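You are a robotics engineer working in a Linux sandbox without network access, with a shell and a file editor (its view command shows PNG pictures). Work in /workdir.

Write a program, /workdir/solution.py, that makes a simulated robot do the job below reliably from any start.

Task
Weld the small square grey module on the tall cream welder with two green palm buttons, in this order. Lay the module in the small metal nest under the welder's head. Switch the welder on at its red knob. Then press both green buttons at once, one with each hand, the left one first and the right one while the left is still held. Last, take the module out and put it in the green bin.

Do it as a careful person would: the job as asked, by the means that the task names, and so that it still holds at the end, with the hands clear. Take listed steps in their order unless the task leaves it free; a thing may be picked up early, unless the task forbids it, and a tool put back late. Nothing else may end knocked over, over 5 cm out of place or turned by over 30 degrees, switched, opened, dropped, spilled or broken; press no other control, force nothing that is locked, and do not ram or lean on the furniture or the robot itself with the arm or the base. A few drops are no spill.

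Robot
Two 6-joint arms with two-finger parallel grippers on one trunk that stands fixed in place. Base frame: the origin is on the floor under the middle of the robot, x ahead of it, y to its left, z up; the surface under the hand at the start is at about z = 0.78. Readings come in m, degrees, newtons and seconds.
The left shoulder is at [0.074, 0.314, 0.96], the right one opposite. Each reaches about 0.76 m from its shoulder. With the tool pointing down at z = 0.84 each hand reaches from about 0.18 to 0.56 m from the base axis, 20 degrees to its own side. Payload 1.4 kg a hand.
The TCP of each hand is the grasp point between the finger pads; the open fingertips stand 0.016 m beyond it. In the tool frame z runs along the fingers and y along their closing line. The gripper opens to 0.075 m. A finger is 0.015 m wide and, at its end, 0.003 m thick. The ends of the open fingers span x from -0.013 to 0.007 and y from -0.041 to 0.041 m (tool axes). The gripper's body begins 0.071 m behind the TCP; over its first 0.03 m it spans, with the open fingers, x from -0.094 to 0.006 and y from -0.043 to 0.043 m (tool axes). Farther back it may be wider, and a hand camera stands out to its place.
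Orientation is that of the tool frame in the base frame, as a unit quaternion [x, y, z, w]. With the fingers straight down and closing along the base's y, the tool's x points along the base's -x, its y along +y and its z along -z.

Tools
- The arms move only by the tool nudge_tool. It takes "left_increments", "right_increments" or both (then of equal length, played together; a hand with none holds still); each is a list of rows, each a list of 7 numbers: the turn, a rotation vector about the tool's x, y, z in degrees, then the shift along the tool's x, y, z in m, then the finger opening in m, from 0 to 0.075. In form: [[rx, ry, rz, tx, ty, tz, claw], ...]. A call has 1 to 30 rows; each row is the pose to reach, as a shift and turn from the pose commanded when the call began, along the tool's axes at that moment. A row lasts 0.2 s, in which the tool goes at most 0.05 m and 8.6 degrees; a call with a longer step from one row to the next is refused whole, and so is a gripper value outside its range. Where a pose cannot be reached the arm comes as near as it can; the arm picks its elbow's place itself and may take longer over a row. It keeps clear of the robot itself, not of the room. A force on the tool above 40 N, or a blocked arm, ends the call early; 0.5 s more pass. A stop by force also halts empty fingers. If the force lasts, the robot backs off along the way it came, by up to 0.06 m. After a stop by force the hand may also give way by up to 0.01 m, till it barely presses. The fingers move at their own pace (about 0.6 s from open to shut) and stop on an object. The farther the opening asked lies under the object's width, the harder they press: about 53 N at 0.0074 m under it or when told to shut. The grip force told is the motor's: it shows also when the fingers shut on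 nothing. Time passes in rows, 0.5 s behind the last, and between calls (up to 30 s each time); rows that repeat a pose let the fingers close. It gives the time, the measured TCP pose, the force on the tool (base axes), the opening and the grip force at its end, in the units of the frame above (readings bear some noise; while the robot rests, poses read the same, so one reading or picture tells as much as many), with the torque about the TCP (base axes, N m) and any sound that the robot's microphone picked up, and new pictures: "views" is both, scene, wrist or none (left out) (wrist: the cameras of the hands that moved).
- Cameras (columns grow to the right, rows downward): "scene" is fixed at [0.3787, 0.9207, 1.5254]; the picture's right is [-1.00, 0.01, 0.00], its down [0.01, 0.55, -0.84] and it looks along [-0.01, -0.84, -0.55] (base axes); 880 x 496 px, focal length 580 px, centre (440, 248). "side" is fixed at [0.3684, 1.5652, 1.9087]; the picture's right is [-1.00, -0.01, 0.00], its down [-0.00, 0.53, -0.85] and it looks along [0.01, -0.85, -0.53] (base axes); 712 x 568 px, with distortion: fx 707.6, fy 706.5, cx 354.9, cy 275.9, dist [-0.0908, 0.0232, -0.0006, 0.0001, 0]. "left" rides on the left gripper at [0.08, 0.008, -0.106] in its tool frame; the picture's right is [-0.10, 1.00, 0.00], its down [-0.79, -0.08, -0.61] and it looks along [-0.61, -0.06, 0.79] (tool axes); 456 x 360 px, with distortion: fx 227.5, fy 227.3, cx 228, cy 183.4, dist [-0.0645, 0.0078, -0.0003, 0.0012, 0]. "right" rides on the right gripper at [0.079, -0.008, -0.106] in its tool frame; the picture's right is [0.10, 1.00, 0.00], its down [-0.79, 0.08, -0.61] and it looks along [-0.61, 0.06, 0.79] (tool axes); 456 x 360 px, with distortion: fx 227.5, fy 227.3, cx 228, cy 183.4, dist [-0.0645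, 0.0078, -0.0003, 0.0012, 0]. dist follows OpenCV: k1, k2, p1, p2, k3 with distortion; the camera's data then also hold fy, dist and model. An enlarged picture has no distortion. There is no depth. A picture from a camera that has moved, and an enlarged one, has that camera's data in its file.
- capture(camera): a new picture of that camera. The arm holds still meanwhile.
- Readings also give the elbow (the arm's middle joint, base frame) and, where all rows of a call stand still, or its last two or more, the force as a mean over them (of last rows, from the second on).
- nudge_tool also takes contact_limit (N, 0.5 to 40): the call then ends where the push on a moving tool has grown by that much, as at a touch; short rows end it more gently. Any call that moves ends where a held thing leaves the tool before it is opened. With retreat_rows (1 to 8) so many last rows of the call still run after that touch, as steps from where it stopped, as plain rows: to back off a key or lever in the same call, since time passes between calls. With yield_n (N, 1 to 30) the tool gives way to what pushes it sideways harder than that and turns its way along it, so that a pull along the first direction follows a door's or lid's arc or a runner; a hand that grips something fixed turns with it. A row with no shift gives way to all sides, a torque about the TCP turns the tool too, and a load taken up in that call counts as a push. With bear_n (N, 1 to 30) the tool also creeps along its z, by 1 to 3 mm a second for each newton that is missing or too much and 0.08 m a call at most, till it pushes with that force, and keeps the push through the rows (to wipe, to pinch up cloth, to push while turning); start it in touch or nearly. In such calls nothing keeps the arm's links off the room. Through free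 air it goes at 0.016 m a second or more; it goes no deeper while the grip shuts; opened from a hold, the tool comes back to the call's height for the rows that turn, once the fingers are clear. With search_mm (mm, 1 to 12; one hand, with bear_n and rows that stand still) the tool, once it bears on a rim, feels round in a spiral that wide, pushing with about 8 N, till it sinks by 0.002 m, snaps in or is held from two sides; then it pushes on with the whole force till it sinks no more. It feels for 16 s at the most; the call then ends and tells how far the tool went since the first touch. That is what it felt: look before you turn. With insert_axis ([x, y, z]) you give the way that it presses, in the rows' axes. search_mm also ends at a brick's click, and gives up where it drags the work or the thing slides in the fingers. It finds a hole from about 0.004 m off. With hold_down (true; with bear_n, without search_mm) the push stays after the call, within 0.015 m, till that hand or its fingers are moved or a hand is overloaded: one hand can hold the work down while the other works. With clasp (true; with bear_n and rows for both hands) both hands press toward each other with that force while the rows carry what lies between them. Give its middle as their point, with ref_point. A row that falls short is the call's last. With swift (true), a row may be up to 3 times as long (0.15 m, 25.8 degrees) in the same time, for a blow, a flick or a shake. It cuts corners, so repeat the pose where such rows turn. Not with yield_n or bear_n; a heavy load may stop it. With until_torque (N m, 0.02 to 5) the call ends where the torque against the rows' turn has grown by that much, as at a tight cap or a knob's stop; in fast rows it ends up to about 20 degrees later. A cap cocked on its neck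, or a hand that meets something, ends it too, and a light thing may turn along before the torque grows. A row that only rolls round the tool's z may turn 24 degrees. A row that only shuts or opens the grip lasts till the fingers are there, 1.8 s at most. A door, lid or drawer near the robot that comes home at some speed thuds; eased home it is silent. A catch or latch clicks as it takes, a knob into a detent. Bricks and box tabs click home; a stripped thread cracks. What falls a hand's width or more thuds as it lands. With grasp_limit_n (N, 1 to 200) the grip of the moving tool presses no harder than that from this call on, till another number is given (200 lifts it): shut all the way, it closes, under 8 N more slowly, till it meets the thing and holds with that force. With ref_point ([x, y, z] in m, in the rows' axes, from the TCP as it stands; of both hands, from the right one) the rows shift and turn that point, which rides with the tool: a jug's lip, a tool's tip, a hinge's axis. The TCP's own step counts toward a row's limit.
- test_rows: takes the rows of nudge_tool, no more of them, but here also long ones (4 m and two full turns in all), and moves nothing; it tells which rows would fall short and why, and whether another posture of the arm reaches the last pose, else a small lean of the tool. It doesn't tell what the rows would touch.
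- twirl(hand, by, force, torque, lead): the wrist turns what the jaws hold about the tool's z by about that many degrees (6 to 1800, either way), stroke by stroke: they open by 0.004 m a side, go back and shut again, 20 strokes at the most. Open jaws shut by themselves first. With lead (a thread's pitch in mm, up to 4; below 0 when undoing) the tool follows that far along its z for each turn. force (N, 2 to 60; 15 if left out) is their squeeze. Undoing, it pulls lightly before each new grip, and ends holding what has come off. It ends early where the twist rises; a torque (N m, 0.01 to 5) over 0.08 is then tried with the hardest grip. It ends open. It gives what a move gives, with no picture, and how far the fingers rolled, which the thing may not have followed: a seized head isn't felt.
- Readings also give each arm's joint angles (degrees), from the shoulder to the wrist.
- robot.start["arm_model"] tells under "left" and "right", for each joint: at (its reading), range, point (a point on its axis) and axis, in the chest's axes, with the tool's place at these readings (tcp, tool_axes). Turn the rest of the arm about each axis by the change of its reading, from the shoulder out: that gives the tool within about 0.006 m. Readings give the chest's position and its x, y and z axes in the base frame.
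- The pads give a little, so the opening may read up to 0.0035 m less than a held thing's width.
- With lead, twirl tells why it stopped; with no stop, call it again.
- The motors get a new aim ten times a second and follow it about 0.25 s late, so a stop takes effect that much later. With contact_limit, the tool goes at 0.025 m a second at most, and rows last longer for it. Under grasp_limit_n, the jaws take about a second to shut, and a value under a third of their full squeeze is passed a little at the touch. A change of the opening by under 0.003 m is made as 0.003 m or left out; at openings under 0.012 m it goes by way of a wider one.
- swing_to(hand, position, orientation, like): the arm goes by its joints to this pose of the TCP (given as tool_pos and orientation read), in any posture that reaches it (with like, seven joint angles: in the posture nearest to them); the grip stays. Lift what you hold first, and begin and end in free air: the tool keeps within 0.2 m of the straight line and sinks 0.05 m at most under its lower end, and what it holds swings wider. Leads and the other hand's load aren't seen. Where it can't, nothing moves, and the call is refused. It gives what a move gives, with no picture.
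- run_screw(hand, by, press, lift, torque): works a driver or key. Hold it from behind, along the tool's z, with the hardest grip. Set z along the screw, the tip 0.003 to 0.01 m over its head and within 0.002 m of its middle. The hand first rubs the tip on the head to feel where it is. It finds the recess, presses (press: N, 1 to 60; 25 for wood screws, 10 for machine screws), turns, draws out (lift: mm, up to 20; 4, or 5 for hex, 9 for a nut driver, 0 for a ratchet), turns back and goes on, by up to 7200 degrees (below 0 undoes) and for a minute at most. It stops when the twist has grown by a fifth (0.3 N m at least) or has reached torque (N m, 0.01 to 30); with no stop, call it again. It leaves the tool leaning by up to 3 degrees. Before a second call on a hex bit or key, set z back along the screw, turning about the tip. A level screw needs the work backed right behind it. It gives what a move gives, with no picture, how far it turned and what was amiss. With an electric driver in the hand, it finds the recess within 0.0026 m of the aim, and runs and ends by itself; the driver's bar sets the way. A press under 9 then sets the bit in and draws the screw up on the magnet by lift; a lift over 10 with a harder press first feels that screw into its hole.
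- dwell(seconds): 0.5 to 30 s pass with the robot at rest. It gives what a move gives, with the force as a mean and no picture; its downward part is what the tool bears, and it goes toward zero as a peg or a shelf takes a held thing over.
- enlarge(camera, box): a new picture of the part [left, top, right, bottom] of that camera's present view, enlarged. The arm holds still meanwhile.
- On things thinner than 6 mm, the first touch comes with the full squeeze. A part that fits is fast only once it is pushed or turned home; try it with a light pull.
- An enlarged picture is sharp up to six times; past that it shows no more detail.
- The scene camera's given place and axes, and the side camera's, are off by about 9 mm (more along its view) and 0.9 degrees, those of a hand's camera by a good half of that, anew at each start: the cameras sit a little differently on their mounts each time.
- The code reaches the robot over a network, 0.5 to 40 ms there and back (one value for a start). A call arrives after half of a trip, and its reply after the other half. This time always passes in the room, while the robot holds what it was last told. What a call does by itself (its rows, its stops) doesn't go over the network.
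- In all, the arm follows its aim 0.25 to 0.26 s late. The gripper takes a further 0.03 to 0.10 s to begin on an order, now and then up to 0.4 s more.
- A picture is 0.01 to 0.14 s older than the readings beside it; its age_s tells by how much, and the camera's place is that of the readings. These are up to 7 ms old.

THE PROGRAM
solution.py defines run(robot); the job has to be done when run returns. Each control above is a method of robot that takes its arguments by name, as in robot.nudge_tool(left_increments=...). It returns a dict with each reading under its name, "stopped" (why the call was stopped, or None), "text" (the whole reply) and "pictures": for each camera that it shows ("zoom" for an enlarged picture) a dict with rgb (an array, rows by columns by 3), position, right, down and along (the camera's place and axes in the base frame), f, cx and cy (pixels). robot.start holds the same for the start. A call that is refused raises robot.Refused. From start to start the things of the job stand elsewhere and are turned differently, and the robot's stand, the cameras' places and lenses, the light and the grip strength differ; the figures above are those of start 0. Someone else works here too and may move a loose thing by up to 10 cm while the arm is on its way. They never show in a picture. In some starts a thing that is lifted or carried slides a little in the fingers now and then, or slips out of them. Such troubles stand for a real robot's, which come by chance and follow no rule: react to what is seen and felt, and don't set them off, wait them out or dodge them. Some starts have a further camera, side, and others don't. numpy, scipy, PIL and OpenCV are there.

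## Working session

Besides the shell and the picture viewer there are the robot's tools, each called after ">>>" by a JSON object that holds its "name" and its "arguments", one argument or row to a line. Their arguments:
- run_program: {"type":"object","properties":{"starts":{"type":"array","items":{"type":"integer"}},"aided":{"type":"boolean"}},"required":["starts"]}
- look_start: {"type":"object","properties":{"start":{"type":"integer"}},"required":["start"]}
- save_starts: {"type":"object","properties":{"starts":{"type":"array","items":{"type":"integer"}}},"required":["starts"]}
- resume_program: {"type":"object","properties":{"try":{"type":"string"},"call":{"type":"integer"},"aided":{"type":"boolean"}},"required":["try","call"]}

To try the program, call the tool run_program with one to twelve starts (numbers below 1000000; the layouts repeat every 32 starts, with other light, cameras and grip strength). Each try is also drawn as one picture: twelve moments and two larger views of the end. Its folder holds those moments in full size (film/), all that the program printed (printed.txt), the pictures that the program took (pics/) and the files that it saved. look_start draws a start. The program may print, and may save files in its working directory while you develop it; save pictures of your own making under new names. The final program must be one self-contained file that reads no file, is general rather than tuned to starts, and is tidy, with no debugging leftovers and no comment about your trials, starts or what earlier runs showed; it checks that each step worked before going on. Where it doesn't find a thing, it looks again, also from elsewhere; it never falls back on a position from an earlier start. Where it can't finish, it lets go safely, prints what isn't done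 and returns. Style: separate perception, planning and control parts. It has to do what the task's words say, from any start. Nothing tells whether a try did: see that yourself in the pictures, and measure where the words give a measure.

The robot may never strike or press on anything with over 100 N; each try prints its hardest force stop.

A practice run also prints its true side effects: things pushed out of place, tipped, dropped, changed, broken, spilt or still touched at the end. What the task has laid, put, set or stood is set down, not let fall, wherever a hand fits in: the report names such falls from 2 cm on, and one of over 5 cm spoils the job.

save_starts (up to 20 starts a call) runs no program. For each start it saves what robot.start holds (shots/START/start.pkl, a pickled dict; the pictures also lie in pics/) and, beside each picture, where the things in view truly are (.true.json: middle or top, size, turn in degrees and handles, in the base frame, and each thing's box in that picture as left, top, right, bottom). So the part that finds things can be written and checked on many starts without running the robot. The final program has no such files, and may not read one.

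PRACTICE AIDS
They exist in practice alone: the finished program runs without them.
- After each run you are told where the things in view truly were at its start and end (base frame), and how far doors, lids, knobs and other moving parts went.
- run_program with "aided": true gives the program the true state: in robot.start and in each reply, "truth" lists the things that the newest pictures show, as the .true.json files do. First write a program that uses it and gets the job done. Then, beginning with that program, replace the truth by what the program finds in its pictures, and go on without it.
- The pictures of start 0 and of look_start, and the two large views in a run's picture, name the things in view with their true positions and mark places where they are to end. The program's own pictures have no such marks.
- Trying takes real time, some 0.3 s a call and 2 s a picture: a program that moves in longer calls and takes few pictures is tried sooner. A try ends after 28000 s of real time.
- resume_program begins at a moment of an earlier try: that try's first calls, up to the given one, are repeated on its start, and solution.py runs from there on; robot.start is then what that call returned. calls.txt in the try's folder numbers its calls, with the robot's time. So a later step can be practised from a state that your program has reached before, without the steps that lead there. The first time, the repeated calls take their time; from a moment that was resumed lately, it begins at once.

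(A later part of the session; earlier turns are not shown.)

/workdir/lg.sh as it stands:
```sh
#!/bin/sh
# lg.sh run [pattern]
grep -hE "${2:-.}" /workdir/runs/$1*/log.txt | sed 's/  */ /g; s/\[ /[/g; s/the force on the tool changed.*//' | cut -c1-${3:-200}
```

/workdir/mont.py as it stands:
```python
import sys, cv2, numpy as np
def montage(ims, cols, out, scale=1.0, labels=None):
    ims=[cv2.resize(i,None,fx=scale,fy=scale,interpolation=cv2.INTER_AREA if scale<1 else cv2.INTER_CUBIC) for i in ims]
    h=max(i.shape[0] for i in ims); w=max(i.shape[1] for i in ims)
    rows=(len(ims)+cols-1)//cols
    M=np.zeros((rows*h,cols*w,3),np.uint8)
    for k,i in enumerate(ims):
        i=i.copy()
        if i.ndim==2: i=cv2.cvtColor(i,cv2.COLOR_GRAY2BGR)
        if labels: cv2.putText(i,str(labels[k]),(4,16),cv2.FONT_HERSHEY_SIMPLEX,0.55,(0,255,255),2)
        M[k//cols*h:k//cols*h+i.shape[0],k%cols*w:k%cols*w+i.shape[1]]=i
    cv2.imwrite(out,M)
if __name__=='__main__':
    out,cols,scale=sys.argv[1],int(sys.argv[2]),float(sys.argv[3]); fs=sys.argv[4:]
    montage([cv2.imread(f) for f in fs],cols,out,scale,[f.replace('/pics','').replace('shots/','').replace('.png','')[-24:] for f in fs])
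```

```bash
cd /workdir && ./lg.sh 019 . 420 | sed -n '/PLAN/,$p' | grep -vE 'opening| (go|visit)<'
```

```text
[35 41] PLAN left tilt 67 yaw -8 -> [0. 0. 0.] 0 cost 2.6 edge -0.21799999999999997 room 16.7 8.200000000000001
[39 46] f12 fit_welder sup 0.68 n 340 [4.6 0.3 -8.3 -0.1 0.9 0.8]
[40 46] reach<take left read+ [3.3 -3.1 -4.9] miss [0.1 -0.4 0.1]
[42 50] feel left short 2.0 miss [2.1 -0.7 2. ] rot [0.1 -0.3 0.1] F [-4.4 1.9 4.8] TRUE [-121. 160. -45.] yaw -8 tilt 0
[44 52] reach<draw_back left read+ [0.1 2.3 39.4] miss [-0. 1.5 3.5]
[48 56] f13 fit_welder sup 0.78 n 557 [5.2 2.7 1.3 1.5 -0.5 0.3]
[49 59] reach<set_down left read+ [89.2 -0.4 1.5] miss [-0.5 -0.8 2.7]
[50 59] reach<set_down left read+ [2.2 -0.8 0.7] miss [1.7 -1.6 3.4]
[51 60] reach<set_down left read+ [-1.3 2.2 -3.6] miss [0.4 0.6 -0.2]
[53 63] feel left short 9.4 miss [3. -1.4 9.3] rot [0. -1.4 -0.6] F [-2.8 2.1 3.5] TRUE [7. -1. 0.] yaw 0 tilt 1
[55 64] reach<set_down left read+ [-3.6 1.2 0.9] miss [-0.2 -0.2 -6.2]
[56 65] reach<set_down left read+ [-1.1 1.4 2.9] miss [-1.3 1.2 -3.3]
[57 66] reach<set_down left read+ [0.6 -0.8 3. ] miss [-0.7 0.4 -0.3]
[59 68] feel left short 9.6 miss [1.1 -1.4 9.6] rot [0.4 -0.7 -0.3] F [-1.7 1.2 1.7] TRUE [4. 0. 0.] yaw 0 tilt 1
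[62 72] reach<draw_back left read+ [0.2 0.6 14.4] miss [0.4 0.7 -0.9]
[63 74] draw_back<set_down left read+ [-84.2 -1. 0.1] miss [0.8 -0.4 -0.8]
[68 80] f14 fit_welder sup 0.76 n 361 [-4. -5.2 5.2 -2.2 1.3 0.1]
[68 80] f15 fit_module sup 0.95 n 471 at [4.8 -1.2 0.7] -0.4 tilt 0.2 err [0.8 -1.2 0.7] -0.4 true [4. 0. 0.] 0.0 tilt 0
[68 80] PLAN left tilt 67 yaw -0 -> [0. 0. 0.] 0 cost 4.9 edge -0.21799999999999997 room 3.4 8.200000000000001
[72 84] f16 fit_welder sup 0.72 n 593 [-1.2 -3. 0.2 -0.1 0. -0.3]
[73 87] reach<take left read+ [83.8 -3.7 5.4] miss [-0.5 -0.2 3.8]
[74 88] reach<take left read+ [1.2 -0.6 -2.1] miss [0.7 -0.8 1.7]
[75 88] reach<take left read+ [0.1 0. -0.1] miss [0.8 -0.8 1.6]
[76 89] reach<take left read+ [-0.6 1. -2. ] miss [0.2 0.2 -0.4]
[78 91] feel left short -1.5 miss [-1.1 1.3 -1.5] rot [-0.2 0.4 0.2] F [-0.5 0.5 1.1] TRUE [4. 0. 0.] yaw 0 tilt 0
[80 93] reach<draw_back left read+ [-4.5 -0.6 6.1] miss [-4.5 1.1 -9.9]
[81 94] reach<draw_back left read+ [5.3 0.4 9.7] miss [0.8 1.5 -0.2]
[82 97] draw_back<take left read+ [-86.7 -1. -0.6] miss [-1.2 -0.1 -0.8]
[86 98] f17 fit_welder sup 0.76 n 569 [0.2 0.1 0.7 -0.1 -0.2 0. ]
[87 101] reach<set_down left read+ [85.6 0. 6.8] miss [0.2 -0.3 6.1]
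[88 102] reach<set_down left read+ [0.5 0.2 -3.2] miss [0.7 -0.1 2.9]
[89 103] reach<set_down left read+ [0.1 1.2 -0.8] miss [0.8 1.1 2.1]
[90 104] reach<set_down left read+ [-1.4 -2.4 -1.2] miss [-0.6 -1.3 0.9]
[92 106] feel left short 8.7 miss [4. 0.3 8.8] rot [-0.3 -1.4 -0.7] F [-6.4 3.5 3.3] TRUE [4. -1. 0.] yaw 1 tilt 2
[94 108] reach<set_down left read+ [-4.3 0.9 0.3] miss [0. 1.2 -6.7]
[95 109] reach<set_down left read+ [-1. 0.5 2.1] miss [-1. 1.7 -4.6]
[96 110] reach<set_down left read+ [0.5 -1.9 2.6] miss [-0.5 -0.2 -2. ]
[97 110] reach<set_down left read+ [0.2 0.1 1.2] miss [-0.3 -0.1 -0.8]
[99 113] feel left short 8.9 miss [2.1 -0.6 8.9] rot [0.2 -1. -0.6] F [-4.6 3.2 2.3] TRUE [2. -2. 0.] yaw 1 tilt 1
[102 116] reach<draw_back left read+ [1.8 -0.1 15.5] miss [1.8 -0.8 0.2]
[103 118] draw_back<set_down left read+ [-85.1 0.6 1.4] miss [1.3 -0.1 1.7]
[108 124] f18 fit_welder sup 0.78 n 409 [-0.1 -0.2 0.3 -0.2 0. -0. ]
[108 124] f19 fit_module sup 0.95 n 472 at [3.2 -2.7 0.5] 0.5 tilt 0.0 err [1.2 -0.7 0.5] -0.5 true [2. -2. 0.] 1.0 tilt 0
[108 124] PRINT Done: load.
[113 130] f20 fit_welder sup 0.60 n 171 [4.6 2.4 -3.7 1.1 0.6 -0.2]
[113 130] PRINT True
[114 132] reach<switch_on left read+ [41.6 -1.6 0.9] miss [-1.9 0.5 0.8]
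[115 132] reach<switch_on left read+ [0.9 0.2 1. ] miss [-1. 0.7 1.8]
[116 133] reach<switch_on left read+ [1. -1. -2.5] miss [-0. -0.3 -0.7]
[119 135] feel left short -0.7 miss [0.6 0.3 1.1] rot [0.1 -0.1 -0.2] F [-5.1 2.3 0.4] TRUE [2. -2. 0.] yaw 1 tilt 0
[122 141] TEXT heard: click
[123 141] [0.1 -2.1 7.4 5. -0.9 91.5] [4.3 -2.7 -0.1] 0.0109 {'power switch': 90.0, 'left palm button': -0.0, 'right palm button': -0.0, 'tool': -0.0, 'ram': -0.0}
[125 145] switch_on<run left read+ [-64.3 2.1 -1.8] miss [1.7 0.3 -1.1]
[127 149] switch_on<run left read+ [2.3 -1.9 1.1] miss [0.9 -0.7 1.1]
[132 150] f21 fit_welder sup 0.65 n 158 [-1.2 2.3 -0.2 -0. 0.2 0.2]
[132 150] {'power switch': 90.0, 'left palm button': -0.0, 'right palm button': -0.0, 'tool': -0.0, 'ram': -0.0}
[133 154] PRINT Done: knob.
[137 158] f22 fit_welder sup 0.77 n 294 [-2.7 -1.5 2.6 0.6 0.5 -0.1]
[137 158] PRINT True
[139 162] reach<press_buttons left read+ [14. -6.2 -36.9] miss [2.4 -0.8 3. ]
[140 164] reach<press_buttons left read+ [-3.9 0.5 -4.8] miss [-1.5 -0.3 -1.8]
[141 164] reach<press_buttons left read+ [1.6 0.5 1.6] miss [0.1 0.2 -0.2]
[145 169] f23 fit_welder sup 0.64 n 272 [3.3 -4.1 -1.4 -1.9 -0.2 -0.3]
[145 169] PRINT True
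[147 176] reach<press_buttons right read+ [16.8 5.9 -43.2] miss [1.6 -0.1 1.3]
[148 176] reach<press_buttons right read+ [-1.9 -0.9 -1.4] miss [-0.3 -1. -0.1]
[149 179] TEXT heard: click
[149 179] t: 179.2
left_tool_pos: [0.5905, 0.1665, 0.8413]
left_orientation: [0.116, 0.973, -0.027, 0.198]
left_wrist_force: [2.8, 0.0, 8.7]
left_mean force: [2.1, -0.29, 5.64]
left_still pressing with: 10
left_torque: [-0.03, -0.01, -0.04]
left_grip_width: 0.0
left_grasp_force: 0.1
left_joint angles: [14.0, 57.3, 0.0, 51.6, 48.0, 89.8, 0.5]
left_elbow: [0.2949, 0.241, 1.103]
right_tool_pos: [0.5845, -0.0581, 0.8731]
right_orientation: [-0.197, 0.933, 0.071, 0.292]
right_wrist_force: [-5.2, -3.0, -0.7]
right_mean force: [-5.55, -2.97, -0.27]
right_torque: [0.02, -0.02, 0.07]
right_grip_width: 0.0
right_grasp_force: 8.3
right_joint angles: [24.6, 51.1, 0.0, 59.7, 34.3, 89.5, 1.0]
right_elbow: [0.265, -0.206, 1.126]
left joints allow a turn about the tool's z of: [120.0, -120.0]
chest position: [-0.0001, 0.0, 0.9599]
chest axes: [[1.0, 0.0, 0.0003], [0.0, 1.0, 0.0], [-0.0003, 0.0, 1.0]]
heard: click
[151 179] [1. -0.5 -4.5] [2.8 0. 8.7] {'power switch': 90.0, 'left palm button': 0.004, 'right palm button': -0.0, 'tool': -0.0, 'ram': -0.0}
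[152 182] TEXT heard: click, thud
[152 182] t: 182.1
left_tool_pos: [0.5905, 0.1662, 0.8406]
left_orientation: [0.117, 0.973, -0.026, 0.199]
left_wrist_force: [0.8, 0.1, 10.7]
left_mean force: [0.68, 0.04, 10.32]
left_still pressing with: 10
left_torque: [-0.05, -0.05, 0.01]
left_grip_width: 0.0
left_grasp_force: 0.1
left_joint angles: [14.1, 57.1, 0.0, 52.2, 47.5, 89.9, 0.5]
left_elbow: [0.294, 0.2412, 1.1029]
right_tool_pos: [0.587, -0.0563, 0.8551]
right_orientation: [-0.196, 0.931, 0.071, 0.298]
right_wrist_force: [3.9, 1.1, 9.6]
right_mean force: [1.73, 0.75, 6.16]
right_still pressing with: 10
right_torque: [-0.08, 0.25, 0.03]
right_grip_width: 0.0
right_grasp_force: 8.4
right_joint angles: [24.6, 52.1, 0.0, 62.3, 29.9, 89.6, 1.0]
right_elbow: [0.267, -0.2051, 1.1218]
right joints allow a turn about the tool's z of: [120.0, -120.0]
chest position: [-0.0007, 0.0001, 0.96]
chest axes: [[1.0, 0.0, 0.0006], [0.0, 1.0, 0.0001], [-0.0006, -0.0001, 1.0]]
heard: click, thud
[154 182] [2.2 0.9 -6.2] [3.9 1.1 9.6] {'power switch': 90.0, 'left palm button': 0.004, 'right palm button': 0.004, 'tool': -0.0, 'ram': -0.0}
[156 183] {'power switch': 90.0, 'left palm button': 0.004, 'right palm button': 0.004, 'tool': -0.0, 'ram': -0.0} t: 183.2
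left_tool_pos: [0.5905, 0.1663, 0.8406]
left_orientation: [0.117, 0.973, -0.026, 0.199]
left_wrist_force: [2.3, 0.1, 11.9]
left_mean force: [1.49, 0.03, 11.59]
left_still pressing with: 10
le
[158 184] {'power switch': 90.0, 'left palm button': 0.004, 'right palm button': 0.004, 'tool': -0.0, 'ram': -0.0} 
[160 185] {'power switch': 90.0, 'left palm button': 0.004, 'right palm button': 0.004, 'tool': -0.0, 'ram': -0.0} 
[162 186] {'power switch': 90.0, 'left palm button': 0.004, 'right palm button': 0.004, 'tool': -0.0, 'ram': -0.0} 
[164 187] {'power switch': 90.0, 'left palm button': 0.004, 'right palm button': 0.004, 'tool': -0.0, 'ram': -0.0} 
[166 188] {'power switch': 90.0, 'left palm button': 0.004, 'right palm button': 0.004, 'tool': -0.0, 'ram': -0.0} 
[167 190] press_buttons<run left read+ [0.7 0.2 5.2] miss [1.7 -0.5 -30.2]
[168 190] {'power switch': 90.0, 'left palm button': 0.0003, 'right palm button': 0.004, 'tool': -0.0, 'ram': -0.0}
[169 191] press_buttons<run right read+ [-10.4 -6.3 8.7] miss [-4.3 -3. -28.3]
[170 191] {'power switch': 90.0, 'left palm button': 0.0005, 'right palm button': -0.0, 'tool': -0.0, 'ram': -0.0}
[170 191] PRINT Done: buttons.
[170 191] PLAN left tilt 67 yaw 1 -> [-133. -120. -45.] 0 cost 4.5 edge -0.21799999999999997 room 5.1000000000000005 24.0
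[172 204] TEXT heard: click
[175 205] f24 fit_welder sup 0.68 n 361 [1. 2.4 -0.5 0. 0.4 0.1]
[176 208] reach<take left read+ [66.3 1.3 13.1] miss [-20.7 -0.9 -8.3]
[177 210] reach<take left read+ [0.7 -0.5 0.1] miss [-20. -1.4 -8.2]
[178 212] reach<take left read+ [0.7 0. -0.2] miss [-19.3 -1.4 -8.4]
[179 214] STOPPED stopped in row 8 (left hand): the force on the tool passed its limit at 40 N (the readings are from after the stop); the commanded pose is now the measured one
[179 214] PRINT Trying again: the left hand was stopped on its way (stopped in row 8 (left hand): the force on the tool passed its limit at 40 N (the readings are from after the stop); the commanded pose is now the measured one).
[181 217] let_go<bring left read+ [-4.4 2.6 14.7] miss [-4. 2.7 -1.5]
[185 220] f25 fit_welder sup 0.79 n 400 [2. 5.6 0.9 0.5 -0.6 0.2]
[185 220] f26 fit_module sup 0.94 n 451 at [7.6 -6.4 0.9] 2.1 tilt 0.4 err [0.6 -0.4 0.9] 0.1 true [7. -6. 0.] 2.0 tilt 0
[185 220] PRINT Stopped: there is no room to take the module there. Not done: unload.
[186 229] END cpu 21.505768817
```

```bash
cd /workdir/runs/019_start3 && python3 - <<'E'
import sys; sys.path.insert(0,'/workdir')
from mont import montage
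import cv2
fs=['k0_left.png','k2_left.png','k3_left.png','k4_left.png','b_left_left.png','b_right_right.png']
ims=[cv2.imread(f) for f in fs]+[cv2.imread(f)[60:420,100:556] for f in ('k4_scene.png','b_left_scene.png','c3_scene.png')]
montage(ims,3,'/workdir/tmp/m.png',1.0,fs+['k4','b_left','c3'])
E
```

```text
(no output)
```

View /workdir/tmp/m.png

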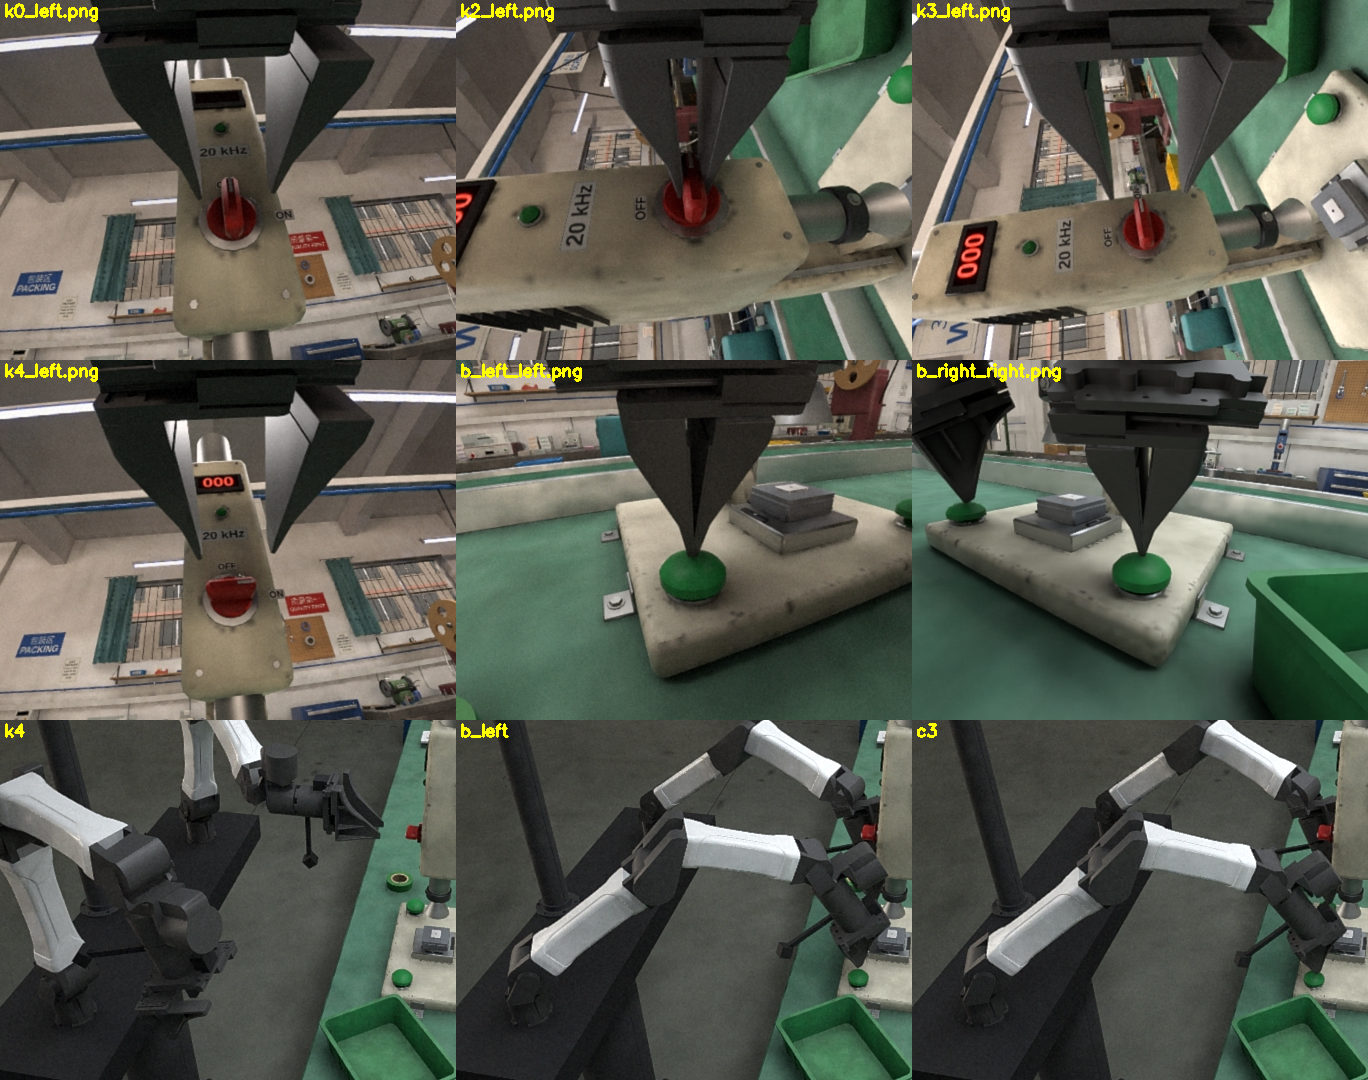

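```bash
cd /workdir && ls && cat src/g_hand.py src/h_look.py
```

```text
__pycache__
ba.py
build.sh
debug.py
dev.py
dump.py
e1.py
e2.py
e3.py
exp.py
geo.py
geo2.py
geo3.py
geo4.py
geo5.py
lg.sh
lib.py
mont.py
old
pics
runs
shots
solution.py
src
start0
t1.py
t2.py
t3.py
t4.py
t5.py
t6.py
t7.py
tmp


# ---------------------------------------------------------------- control: one hand

JOINT_LAG = np.radians([0.2, 0.56, 0.4, 0.32, 0.25, 0.25])
JOINT_AT_GOAL = np.radians(0.1)
ROW_METRES, ROW_DEGREES, MOST_ROWS = 0.045, 8.0, 30
FIRM_PUSH, LOAD_SAG = 15.0, 0.004
HELD_WIDTHS = (0.046, 0.058)
FAST, SLOW, CREEP = (0.03, 6.0), (0.01, 3.0), (0.003, 1.0)


class Trouble(Exception):
    """A step that didn't work out; the text says how."""


class Hand:
    """One arm with its gripper and camera. All poses given and returned are true ones, not readings."""

    def __init__(self, robot, side):
        self.robot, self.side = robot, side
        self.outward = 1 if side == "left" else -1
        start = robot.start
        chest = frame(start["chest position"], np.transpose(start["chest axes"]))
        self.arm = Kinematics(start["arm_model"][side], chest)
        self.calibration = Calibration()
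        self.note(start)
        self.aim, self.opening = self.read, WIDE_OPEN
        self.mount = inverse(self.read) @ View(start["pictures"][side]).pose
        self.grip = None

    def note(self, reply):
        self.read = frame(reply[f"{self.side}_tool_pos"],
                          Rotation.from_quat(reply[f"{self.side}_orientation"]).as_matrix())
        self.width = reply[f"{self.side}_grip_width"]
        self.force = np.array(reply[f"{self.side}_wrist_force"])

    @property
    def pose(self):
        return self.calibration.true(self.read)

    def holds(self):
        return HELD_WIDTHS[0] < self.width < HELD_WIDTHS[1]

    def look(self, points=None):
        """A picture from the hand's camera, with the given points enlarged if there are any."""
        self.note(self.robot.dwell(seconds=0.5))
        views, camera = [View(self.robot.capture(camera=self.side)["pictures"][self.side])], self.pose @ self.mount
        if points is not None:
            pixels = views[0].project(apply(inverse(camera), points))
            corners = np.clip([pixels.min(axis=0) - 10, pixels.max(axis=0) + 10], 0, views[0].size - 1).astype(int)
            if np.all(corners[1] - corners[0] > 20):
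                reply = self.robot.enlarge(camera=self.side, box=corners.ravel().tolist())
                views.append(View(reply["pictures"]["zoom"]))
        sight = Sight(views, camera, blockers_of(gripper_solids(self.width), inverse(self.mount), 0.0015))
        return sight if self.grip is None else sight.without([module_solid()], self.pose @ inverse(self.grip), 0.005)

    def led(self, reads, leads):
        """The commands that run ahead of these readings by these joint angles."""
        ahead = (self.arm.forward(self.arm.solve(reads)[0])[2] @ np.array(leads)[..., None])[..., 0]
        return [frame(read[:3, 3] + step[:3], rot(step[3:]) @ read[:3, :3]) for read, step in zip(reads, ahead)]

    def aims_for(self, poses):
        """Commands that lead each joint by as much as its friction holds it back, and where each last turned round."""
        reads = [self.calibration.read(pose) for pose in poses]
        aim, passed, *path = self.arm.solve([self.aim, self.read, *reads])[0]
        leads, turned = [np.clip(aim - passed, -3 * JOINT_LAG, 3 * JOINT_LAG)], passed
        for angles in path:
            moves = np.abs(angles - passed) > JOINT_AT_GOAL
            leads.append(np.where(moves, np.sign(angles - passed) * JOINT_LAG, leads[-1]))
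            turned = np.where(leads[-1] * leads[-2] < 0, passed, turned)
            passed = np.where(moves, angles, passed)
        return self.led(reads, leads[1:]), leads[-1], turned

    def anchor(self, lead, turned):
        """Commands count from the last one, so after a free move take that to lie nearer to where friction puts it."""
        (aim, now), miss = self.arm.solve([self.aim, self.read])
        if miss.max() < 0.001:
            dragged = np.sign(lead) * (now - turned) > JOINT_AT_GOAL
            likely = np.where(dragged, lead, np.clip(aim - now, -JOINT_LAG, JOINT_LAG))
            self.aim = self.led([self.read], [(likely + aim - now) / 2])[0]

    def rows(self, aims):
        steps = [untwist(inverse(self.aim) @ aim) for aim in aims]
        return [[*np.degrees(step[3:]).tolist(), *step[:3].tolist(), self.opening] for step in steps]

    def follow(self, reply, aims):
        """Keep track of the command; after a stop it lies on the rows' line, as far along as the tool got."""
        self.note(reply)
        if reply["stopped"]:
            line = [self.aim, *in_steps([self.aim, *aims], 0.001, 1.0)]
            self.aim = min(line, key=lambda aim: np.dot(gap_between(aim, self.read), (1, 0.0005)))
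        else:
            self.aim = aims[-1]

    def play(self, aims, **options):
        """Send the aims; returns why the robot stopped early, or None."""
        aims = in_steps([self.aim, *aims], ROW_METRES, ROW_DEGREES)
        for first in range(0, len(aims), MOST_ROWS):
            batch = aims[first:first + MOST_ROWS]
            reply = self.robot.nudge_tool(**{f"{self.side}_increments": self.rows(batch)}, **options)
            self.follow(reply, batch)
            if reply["stopped"]:
                return reply["stopped"]
        return None

    def move(self, corners, pace=FAST):
        """Go through free air along straight lines, easing into the end."""
        path = [self.pose, *in_steps([self.pose, *corners], *pace)]
        aims, lead, turned = self.aims_for(path[1:-1] + in_steps(path[-2:], *SLOW))
        stopped = self.play(aims)
        if stopped:
            raise Trouble(f"the {self.side} hand was stopped on its way ({stopped})")
        self.anchor(lead, turned)

    def reach(self, corners, metres=0.002):
        """Move slowly, then correct the command till the readings say that the hand is at the last corner."""
        self.move(corners, SLOW)
        for _ in range(3):
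            if np.any(np.greater(gap_between(self.pose, corners[-1]), (metres, 1.2))):
                self.move(corners[-1:], CREEP)

    def feel(self, pose):
        """Creep towards pose, giving up at a firm push that comes twice; tells how far short the hand stays."""
        way = pose[:3, 3] - self.pose[:3, 3]
        for _ in range(2):
            if not self.play(self.aims_for(in_steps([self.pose, pose], *CREEP))[0], contact_limit=FIRM_PUSH):
                break
        return (pose[:3, 3] - self.pose[:3, 3]) @ way / np.linalg.norm(way)

    def relax(self):
        """Stop pushing on what the hand touches."""
        aim, now = self.arm.solve([self.aim, self.read])[0]
        self.play(self.led([self.read], [np.clip(aim - now, -0.3 * JOINT_LAG, 0.3 * JOINT_LAG)]))

    def set_opening(self, opening, **options):
        self.opening = float(opening)
        self.play([self.aim] * 3, **options)

    def carry(self, grip):
        """Note that the module is now held with this grip, or with None that it isn't; its weight lowers the arm."""
        sag = LOAD_SAG * ((grip is not None) - (self.grip is not None))
        self.aim, self.grip = shifted(self.aim, [0, 0, -sag]), grip


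# ---------------------------------------------------------------- control: going to look

GOOD_FIT = 0.5
NEAR, FAR = 0.11, 0.22
LOOKOUTS = {"left": ((-0.07, 0.2), (-0.17, 0.03), (-0.07, 0.42)), "right": ((-0.02, -0.36), (-0.13, -0.15))}


def go(scene, hand, goal):
    """Take a hand to goal by a free way."""
    corners = scene.route(hand, goal)
    if corners is None:
        raise Trouble(f"the {hand.side} hand has no free way")
    hand.move(corners)


def rest(scene, hands):
    """Draw hands back from the work."""
    for hand in hands:
        goal = tool_frame([0.3, 0.4 * hand.outward, TABLE_Z + 0.22], 0, 15)
        if gap_between(hand.pose, goal)[0] > 0.04:
            go(scene, hand, goal)


def make_room(scene, hand):
    rest(scene, [other for other in scene.hands.values() if other is not hand])


def visit(scene, hand, poses):
    """Go in turn to each of the poses that the hand has a free way to."""
    for pose in poses:
        make_room(scene, hand)
        corners = scene.route(hand, pose)
        if corners is not None:
            hand.move(corners)
            yield pose


def calibrate_camera(scene, hand):
    """Find how the camera sits on the hand from where it sees the fingers against the table."""
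    places = ((0.3, 0), (0.36, 25), (0.22, -10))
    poses = [scene.welder @ tool_frame([-0.22, hand.outward * y, 0.13], hand.outward * yaw, 10) for y, yaw in places]
    for _ in visit(scene, hand, poses):
        sight = hand.look(apply(hand.pose, box((-0.03, 0.015), (-0.06, 0.06), (0.0, 0.016))))
        fit = fit_near(finger_parts(hand.width), Sight(sight.views, sight.camera), hand.pose,
                       np.repeat([0.006, 0.008], 3), pivot=hand.mount, search=5)
        if fit.support > GOOD_FIT:
            hand.mount = inverse(fit.pose) @ sight.camera
            return
    print(f"The {hand.side} fingers weren't made out; going by the camera's given place.")


def fit_welder(scene, hand, sight, search):
    if scene.module is not None and hand.grip is None:
        sight = sight.without([module_solid()], scene.module, 0.006)
    doubt = hand.calibration.doubt(hand.pose)
    fit = fit_near(welder_parts(scene.knob), sight, scene.welder, doubt, scene.local(hand.pose), search)
    return fit if fit.support > GOOD_FIT and fit.count >= 30 else None


def register(scene, hand, sight, search=2.5):
    """Correct a hand's calibration, and the sight, by where the welder shows; tells whether it did show."""
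    fit = fit_welder(scene, hand, sight, search)
    if fit is not None:
        hand.calibration.add(hand.read, scene.welder @ inverse(fit.pose) @ hand.pose)
        sight.camera = hand.pose @ hand.mount
    return fit is not None


def face_welder(scene, hand):
    """Bring a hand before the welder and tie its readings to it; the first hand also settles where the welder is."""
    places = ((-0.2, 0.1, 0.2, -20, 38), (-0.23, 0.0, 0.17, 0, 42), (-0.24, 0.2, 0.22, -35, 35))
    poses = [scene.welder @ tool_frame([x, hand.outward * y, z], hand.outward * yaw, tilt)
             for x, y, z, yaw, tilt in places]
    for _ in visit(scene, hand, poses):
        sight = hand.look()
        fit = fit_welder(scene, hand, sight, 12)
        if fit is None:
            continue
        if not any(other.calibration.samples for other in scene.hands.values()):
            turn = yaw_of(fit.pose) if abs(yaw_of(fit.pose)) > 10 else 0.0
            scene.welder = upright([*fit.pose[:2, 3], TABLE_Z + NEST_HEIGHT], turn)
        hand.calibration.add(hand.read, scene.welder @ inverse(fit.pose) @ hand.pose)
        register(scene, hand, hand.look(apply(scene.welder, box((-0.07, 0.04), (-0.135, 0.135), (-0.01, 0.01)))))
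        return True
    return False


def find_welder(robot, hands):
    """The scene round the welder, with both hands tied to it."""
    for hand in hands.values():
        hand.move([shifted(hand.pose, [-0.03, 0, 0.08])])
    pictures = robot.start["pictures"]
    fixed = [name for name in pictures if name not in hands]
    for attempt in range(3):
        sights = [Sight([View(pictures[name])], View(pictures[name]).pose) for name in fixed]
        sights += [hand.look() for hand in hands.values() if attempt]
        doubts = [1.5] * len(fixed) + [6.0] * len(hands)
        for welder in spot_welder(sights, doubts)[max(0, attempt - 1):][:1]:
            scene = Scene(hands, welder)
            for hand in hands.values():
                hand.calibration = Calibration()
            for hand in hands.values():
                calibrate_camera(scene, hand)
                if not face_welder(scene, hand):
                    break
            else:
                return scene
            rest(scene, hands.values())
        pictures = {name: robot.capture(camera=name)["pictures"][name] for name in fixed}
    raise Trouble("the welder wasn't found")


def fit_module(scene, sight, guess, turns, search=0.0):
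    """The module's pose near guess, trying it turned by each of turns; None if it doesn't show there."""
    guesses = [guess @ upright((0, 0, 0), turn) for turn in turns]
    fit = fit_lying(module_parts(not scene.on_welder(guess)), sight.without(scene.solids(), np.eye(4), -0.002),
                    guesses, search)
    flat = scene.laid(fit.pose)
    level = gap_between(fit.pose, flat)[0] < 0.012
    return fit.pose if fit.support > GOOD_FIT and fit.count >= 25 and level else None


def fit_bin(sight, guess, turns):
    fit = fit_lying(bin_parts(), sight, [guess @ upright((0, 0, 0), turn) for turn in turns], search=4)
    return fit.pose if fit.support > GOOD_FIT and fit.count >= 60 else None


def survey(scene, hand):
    """Look at the table from where the hand is, and note what shows of its edge, bin, module and clutter."""
    sight = hand.look()
    register(scene, hand, sight)
    table = sight.without([box(*sides) for sides in welder_boxes()], scene.welder, 0.004)
    for place in spot_bin(table, scene.welder) if scene.bin is None else ():
        found = fit_bin(table, upright(place, 0), range(0, 180, 20))
        if found is not None:
            scene.bin = upright([*found[:2, 3], TABLE_Z], yaw_of(found))
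            break
    for height in (0, BASE_HEIGHT, NEST_HEIGHT):
        for place in spot_module(sight, scene.welder, height):
            guess = scene.laid(upright(place, 0))
            if scene.module is None and abs(guess[2, 3] - place[2]) < 0.006:
                found = fit_module(scene, sight, guess, range(0, 180, 30))
                scene.module = None if found is None else scene.laid(found)
    if scene.bin is not None:
        table = table.without([slab(*BIN_HALF, 0.01, (0, BIN_TOP))], scene.bin, 0.012)
    if scene.module is not None:
        table = table.without([module_solid()], scene.module, 0.012)
    scene.note_table(*map_table(table, scene.welder))


def search(scene, first=None):
    """Look round till the module, the bin and the table's edge are known, beginning at the place first."""
    stops = [(scene.hands[side], apply(scene.welder, [x, y, -NEST_HEIGHT]))
             for side, places in LOOKOUTS.items() for x, y in places]
    stops = [stops[index] for index in (0, 1, 3, 2, 4)]
    if first is not None:
        stops.insert(0, (scene.hands["left" if scene.local(first)[1, 3] > -0.12 else "right"], first[:3, 3]))
    for attempt, (hand, place) in itertools.product(range(3), stops):
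        for _ in visit(scene, hand, scene.viewpoints(hand, place, FAR)[attempt:attempt + 1]):
            survey(scene, hand)
        missing = [name for name in ("module", "bin", "edge") if getattr(scene, name) is None]
        if not missing:
            return
    raise Trouble(f"the {' and the '.join(missing)} couldn't be found")


def measure_module(scene, hand):
    """Note exactly where the module lies, as seen from where the hand is; tells whether it showed."""
    sight = hand.look(apply(scene.module, box((-0.045, 0.045), (-0.045, 0.045), (0, MODULE_TOP))))
    tied = register(scene, hand, sight)
    found = fit_module(scene, sight, scene.module, (0, 90), search=3)
    if found is None:
        return False
    scene.module = scene.laid(found)
    if not (tied and scene.on_welder(found)):
        hand.calibration.add(hand.read, shifted(hand.pose, scene.module[:3, 3] - found[:3, 3]))
    return True


def inspect_module(scene, hand):
    """Check from close by that the module is where it should be, and search for it if it isn't."""
    for _ in range(2):
        for _ in visit(scene, hand, scene.viewpoints(hand, scene.module[:3, 3], NEAR)[:2]):
            if measure_module(scene, hand):
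                return
        last, scene.module = scene.module, None
        search(scene, last)
        hand = scene.hands["left" if scene.local(scene.module)[1, 3] > -0.12 else "right"]
```

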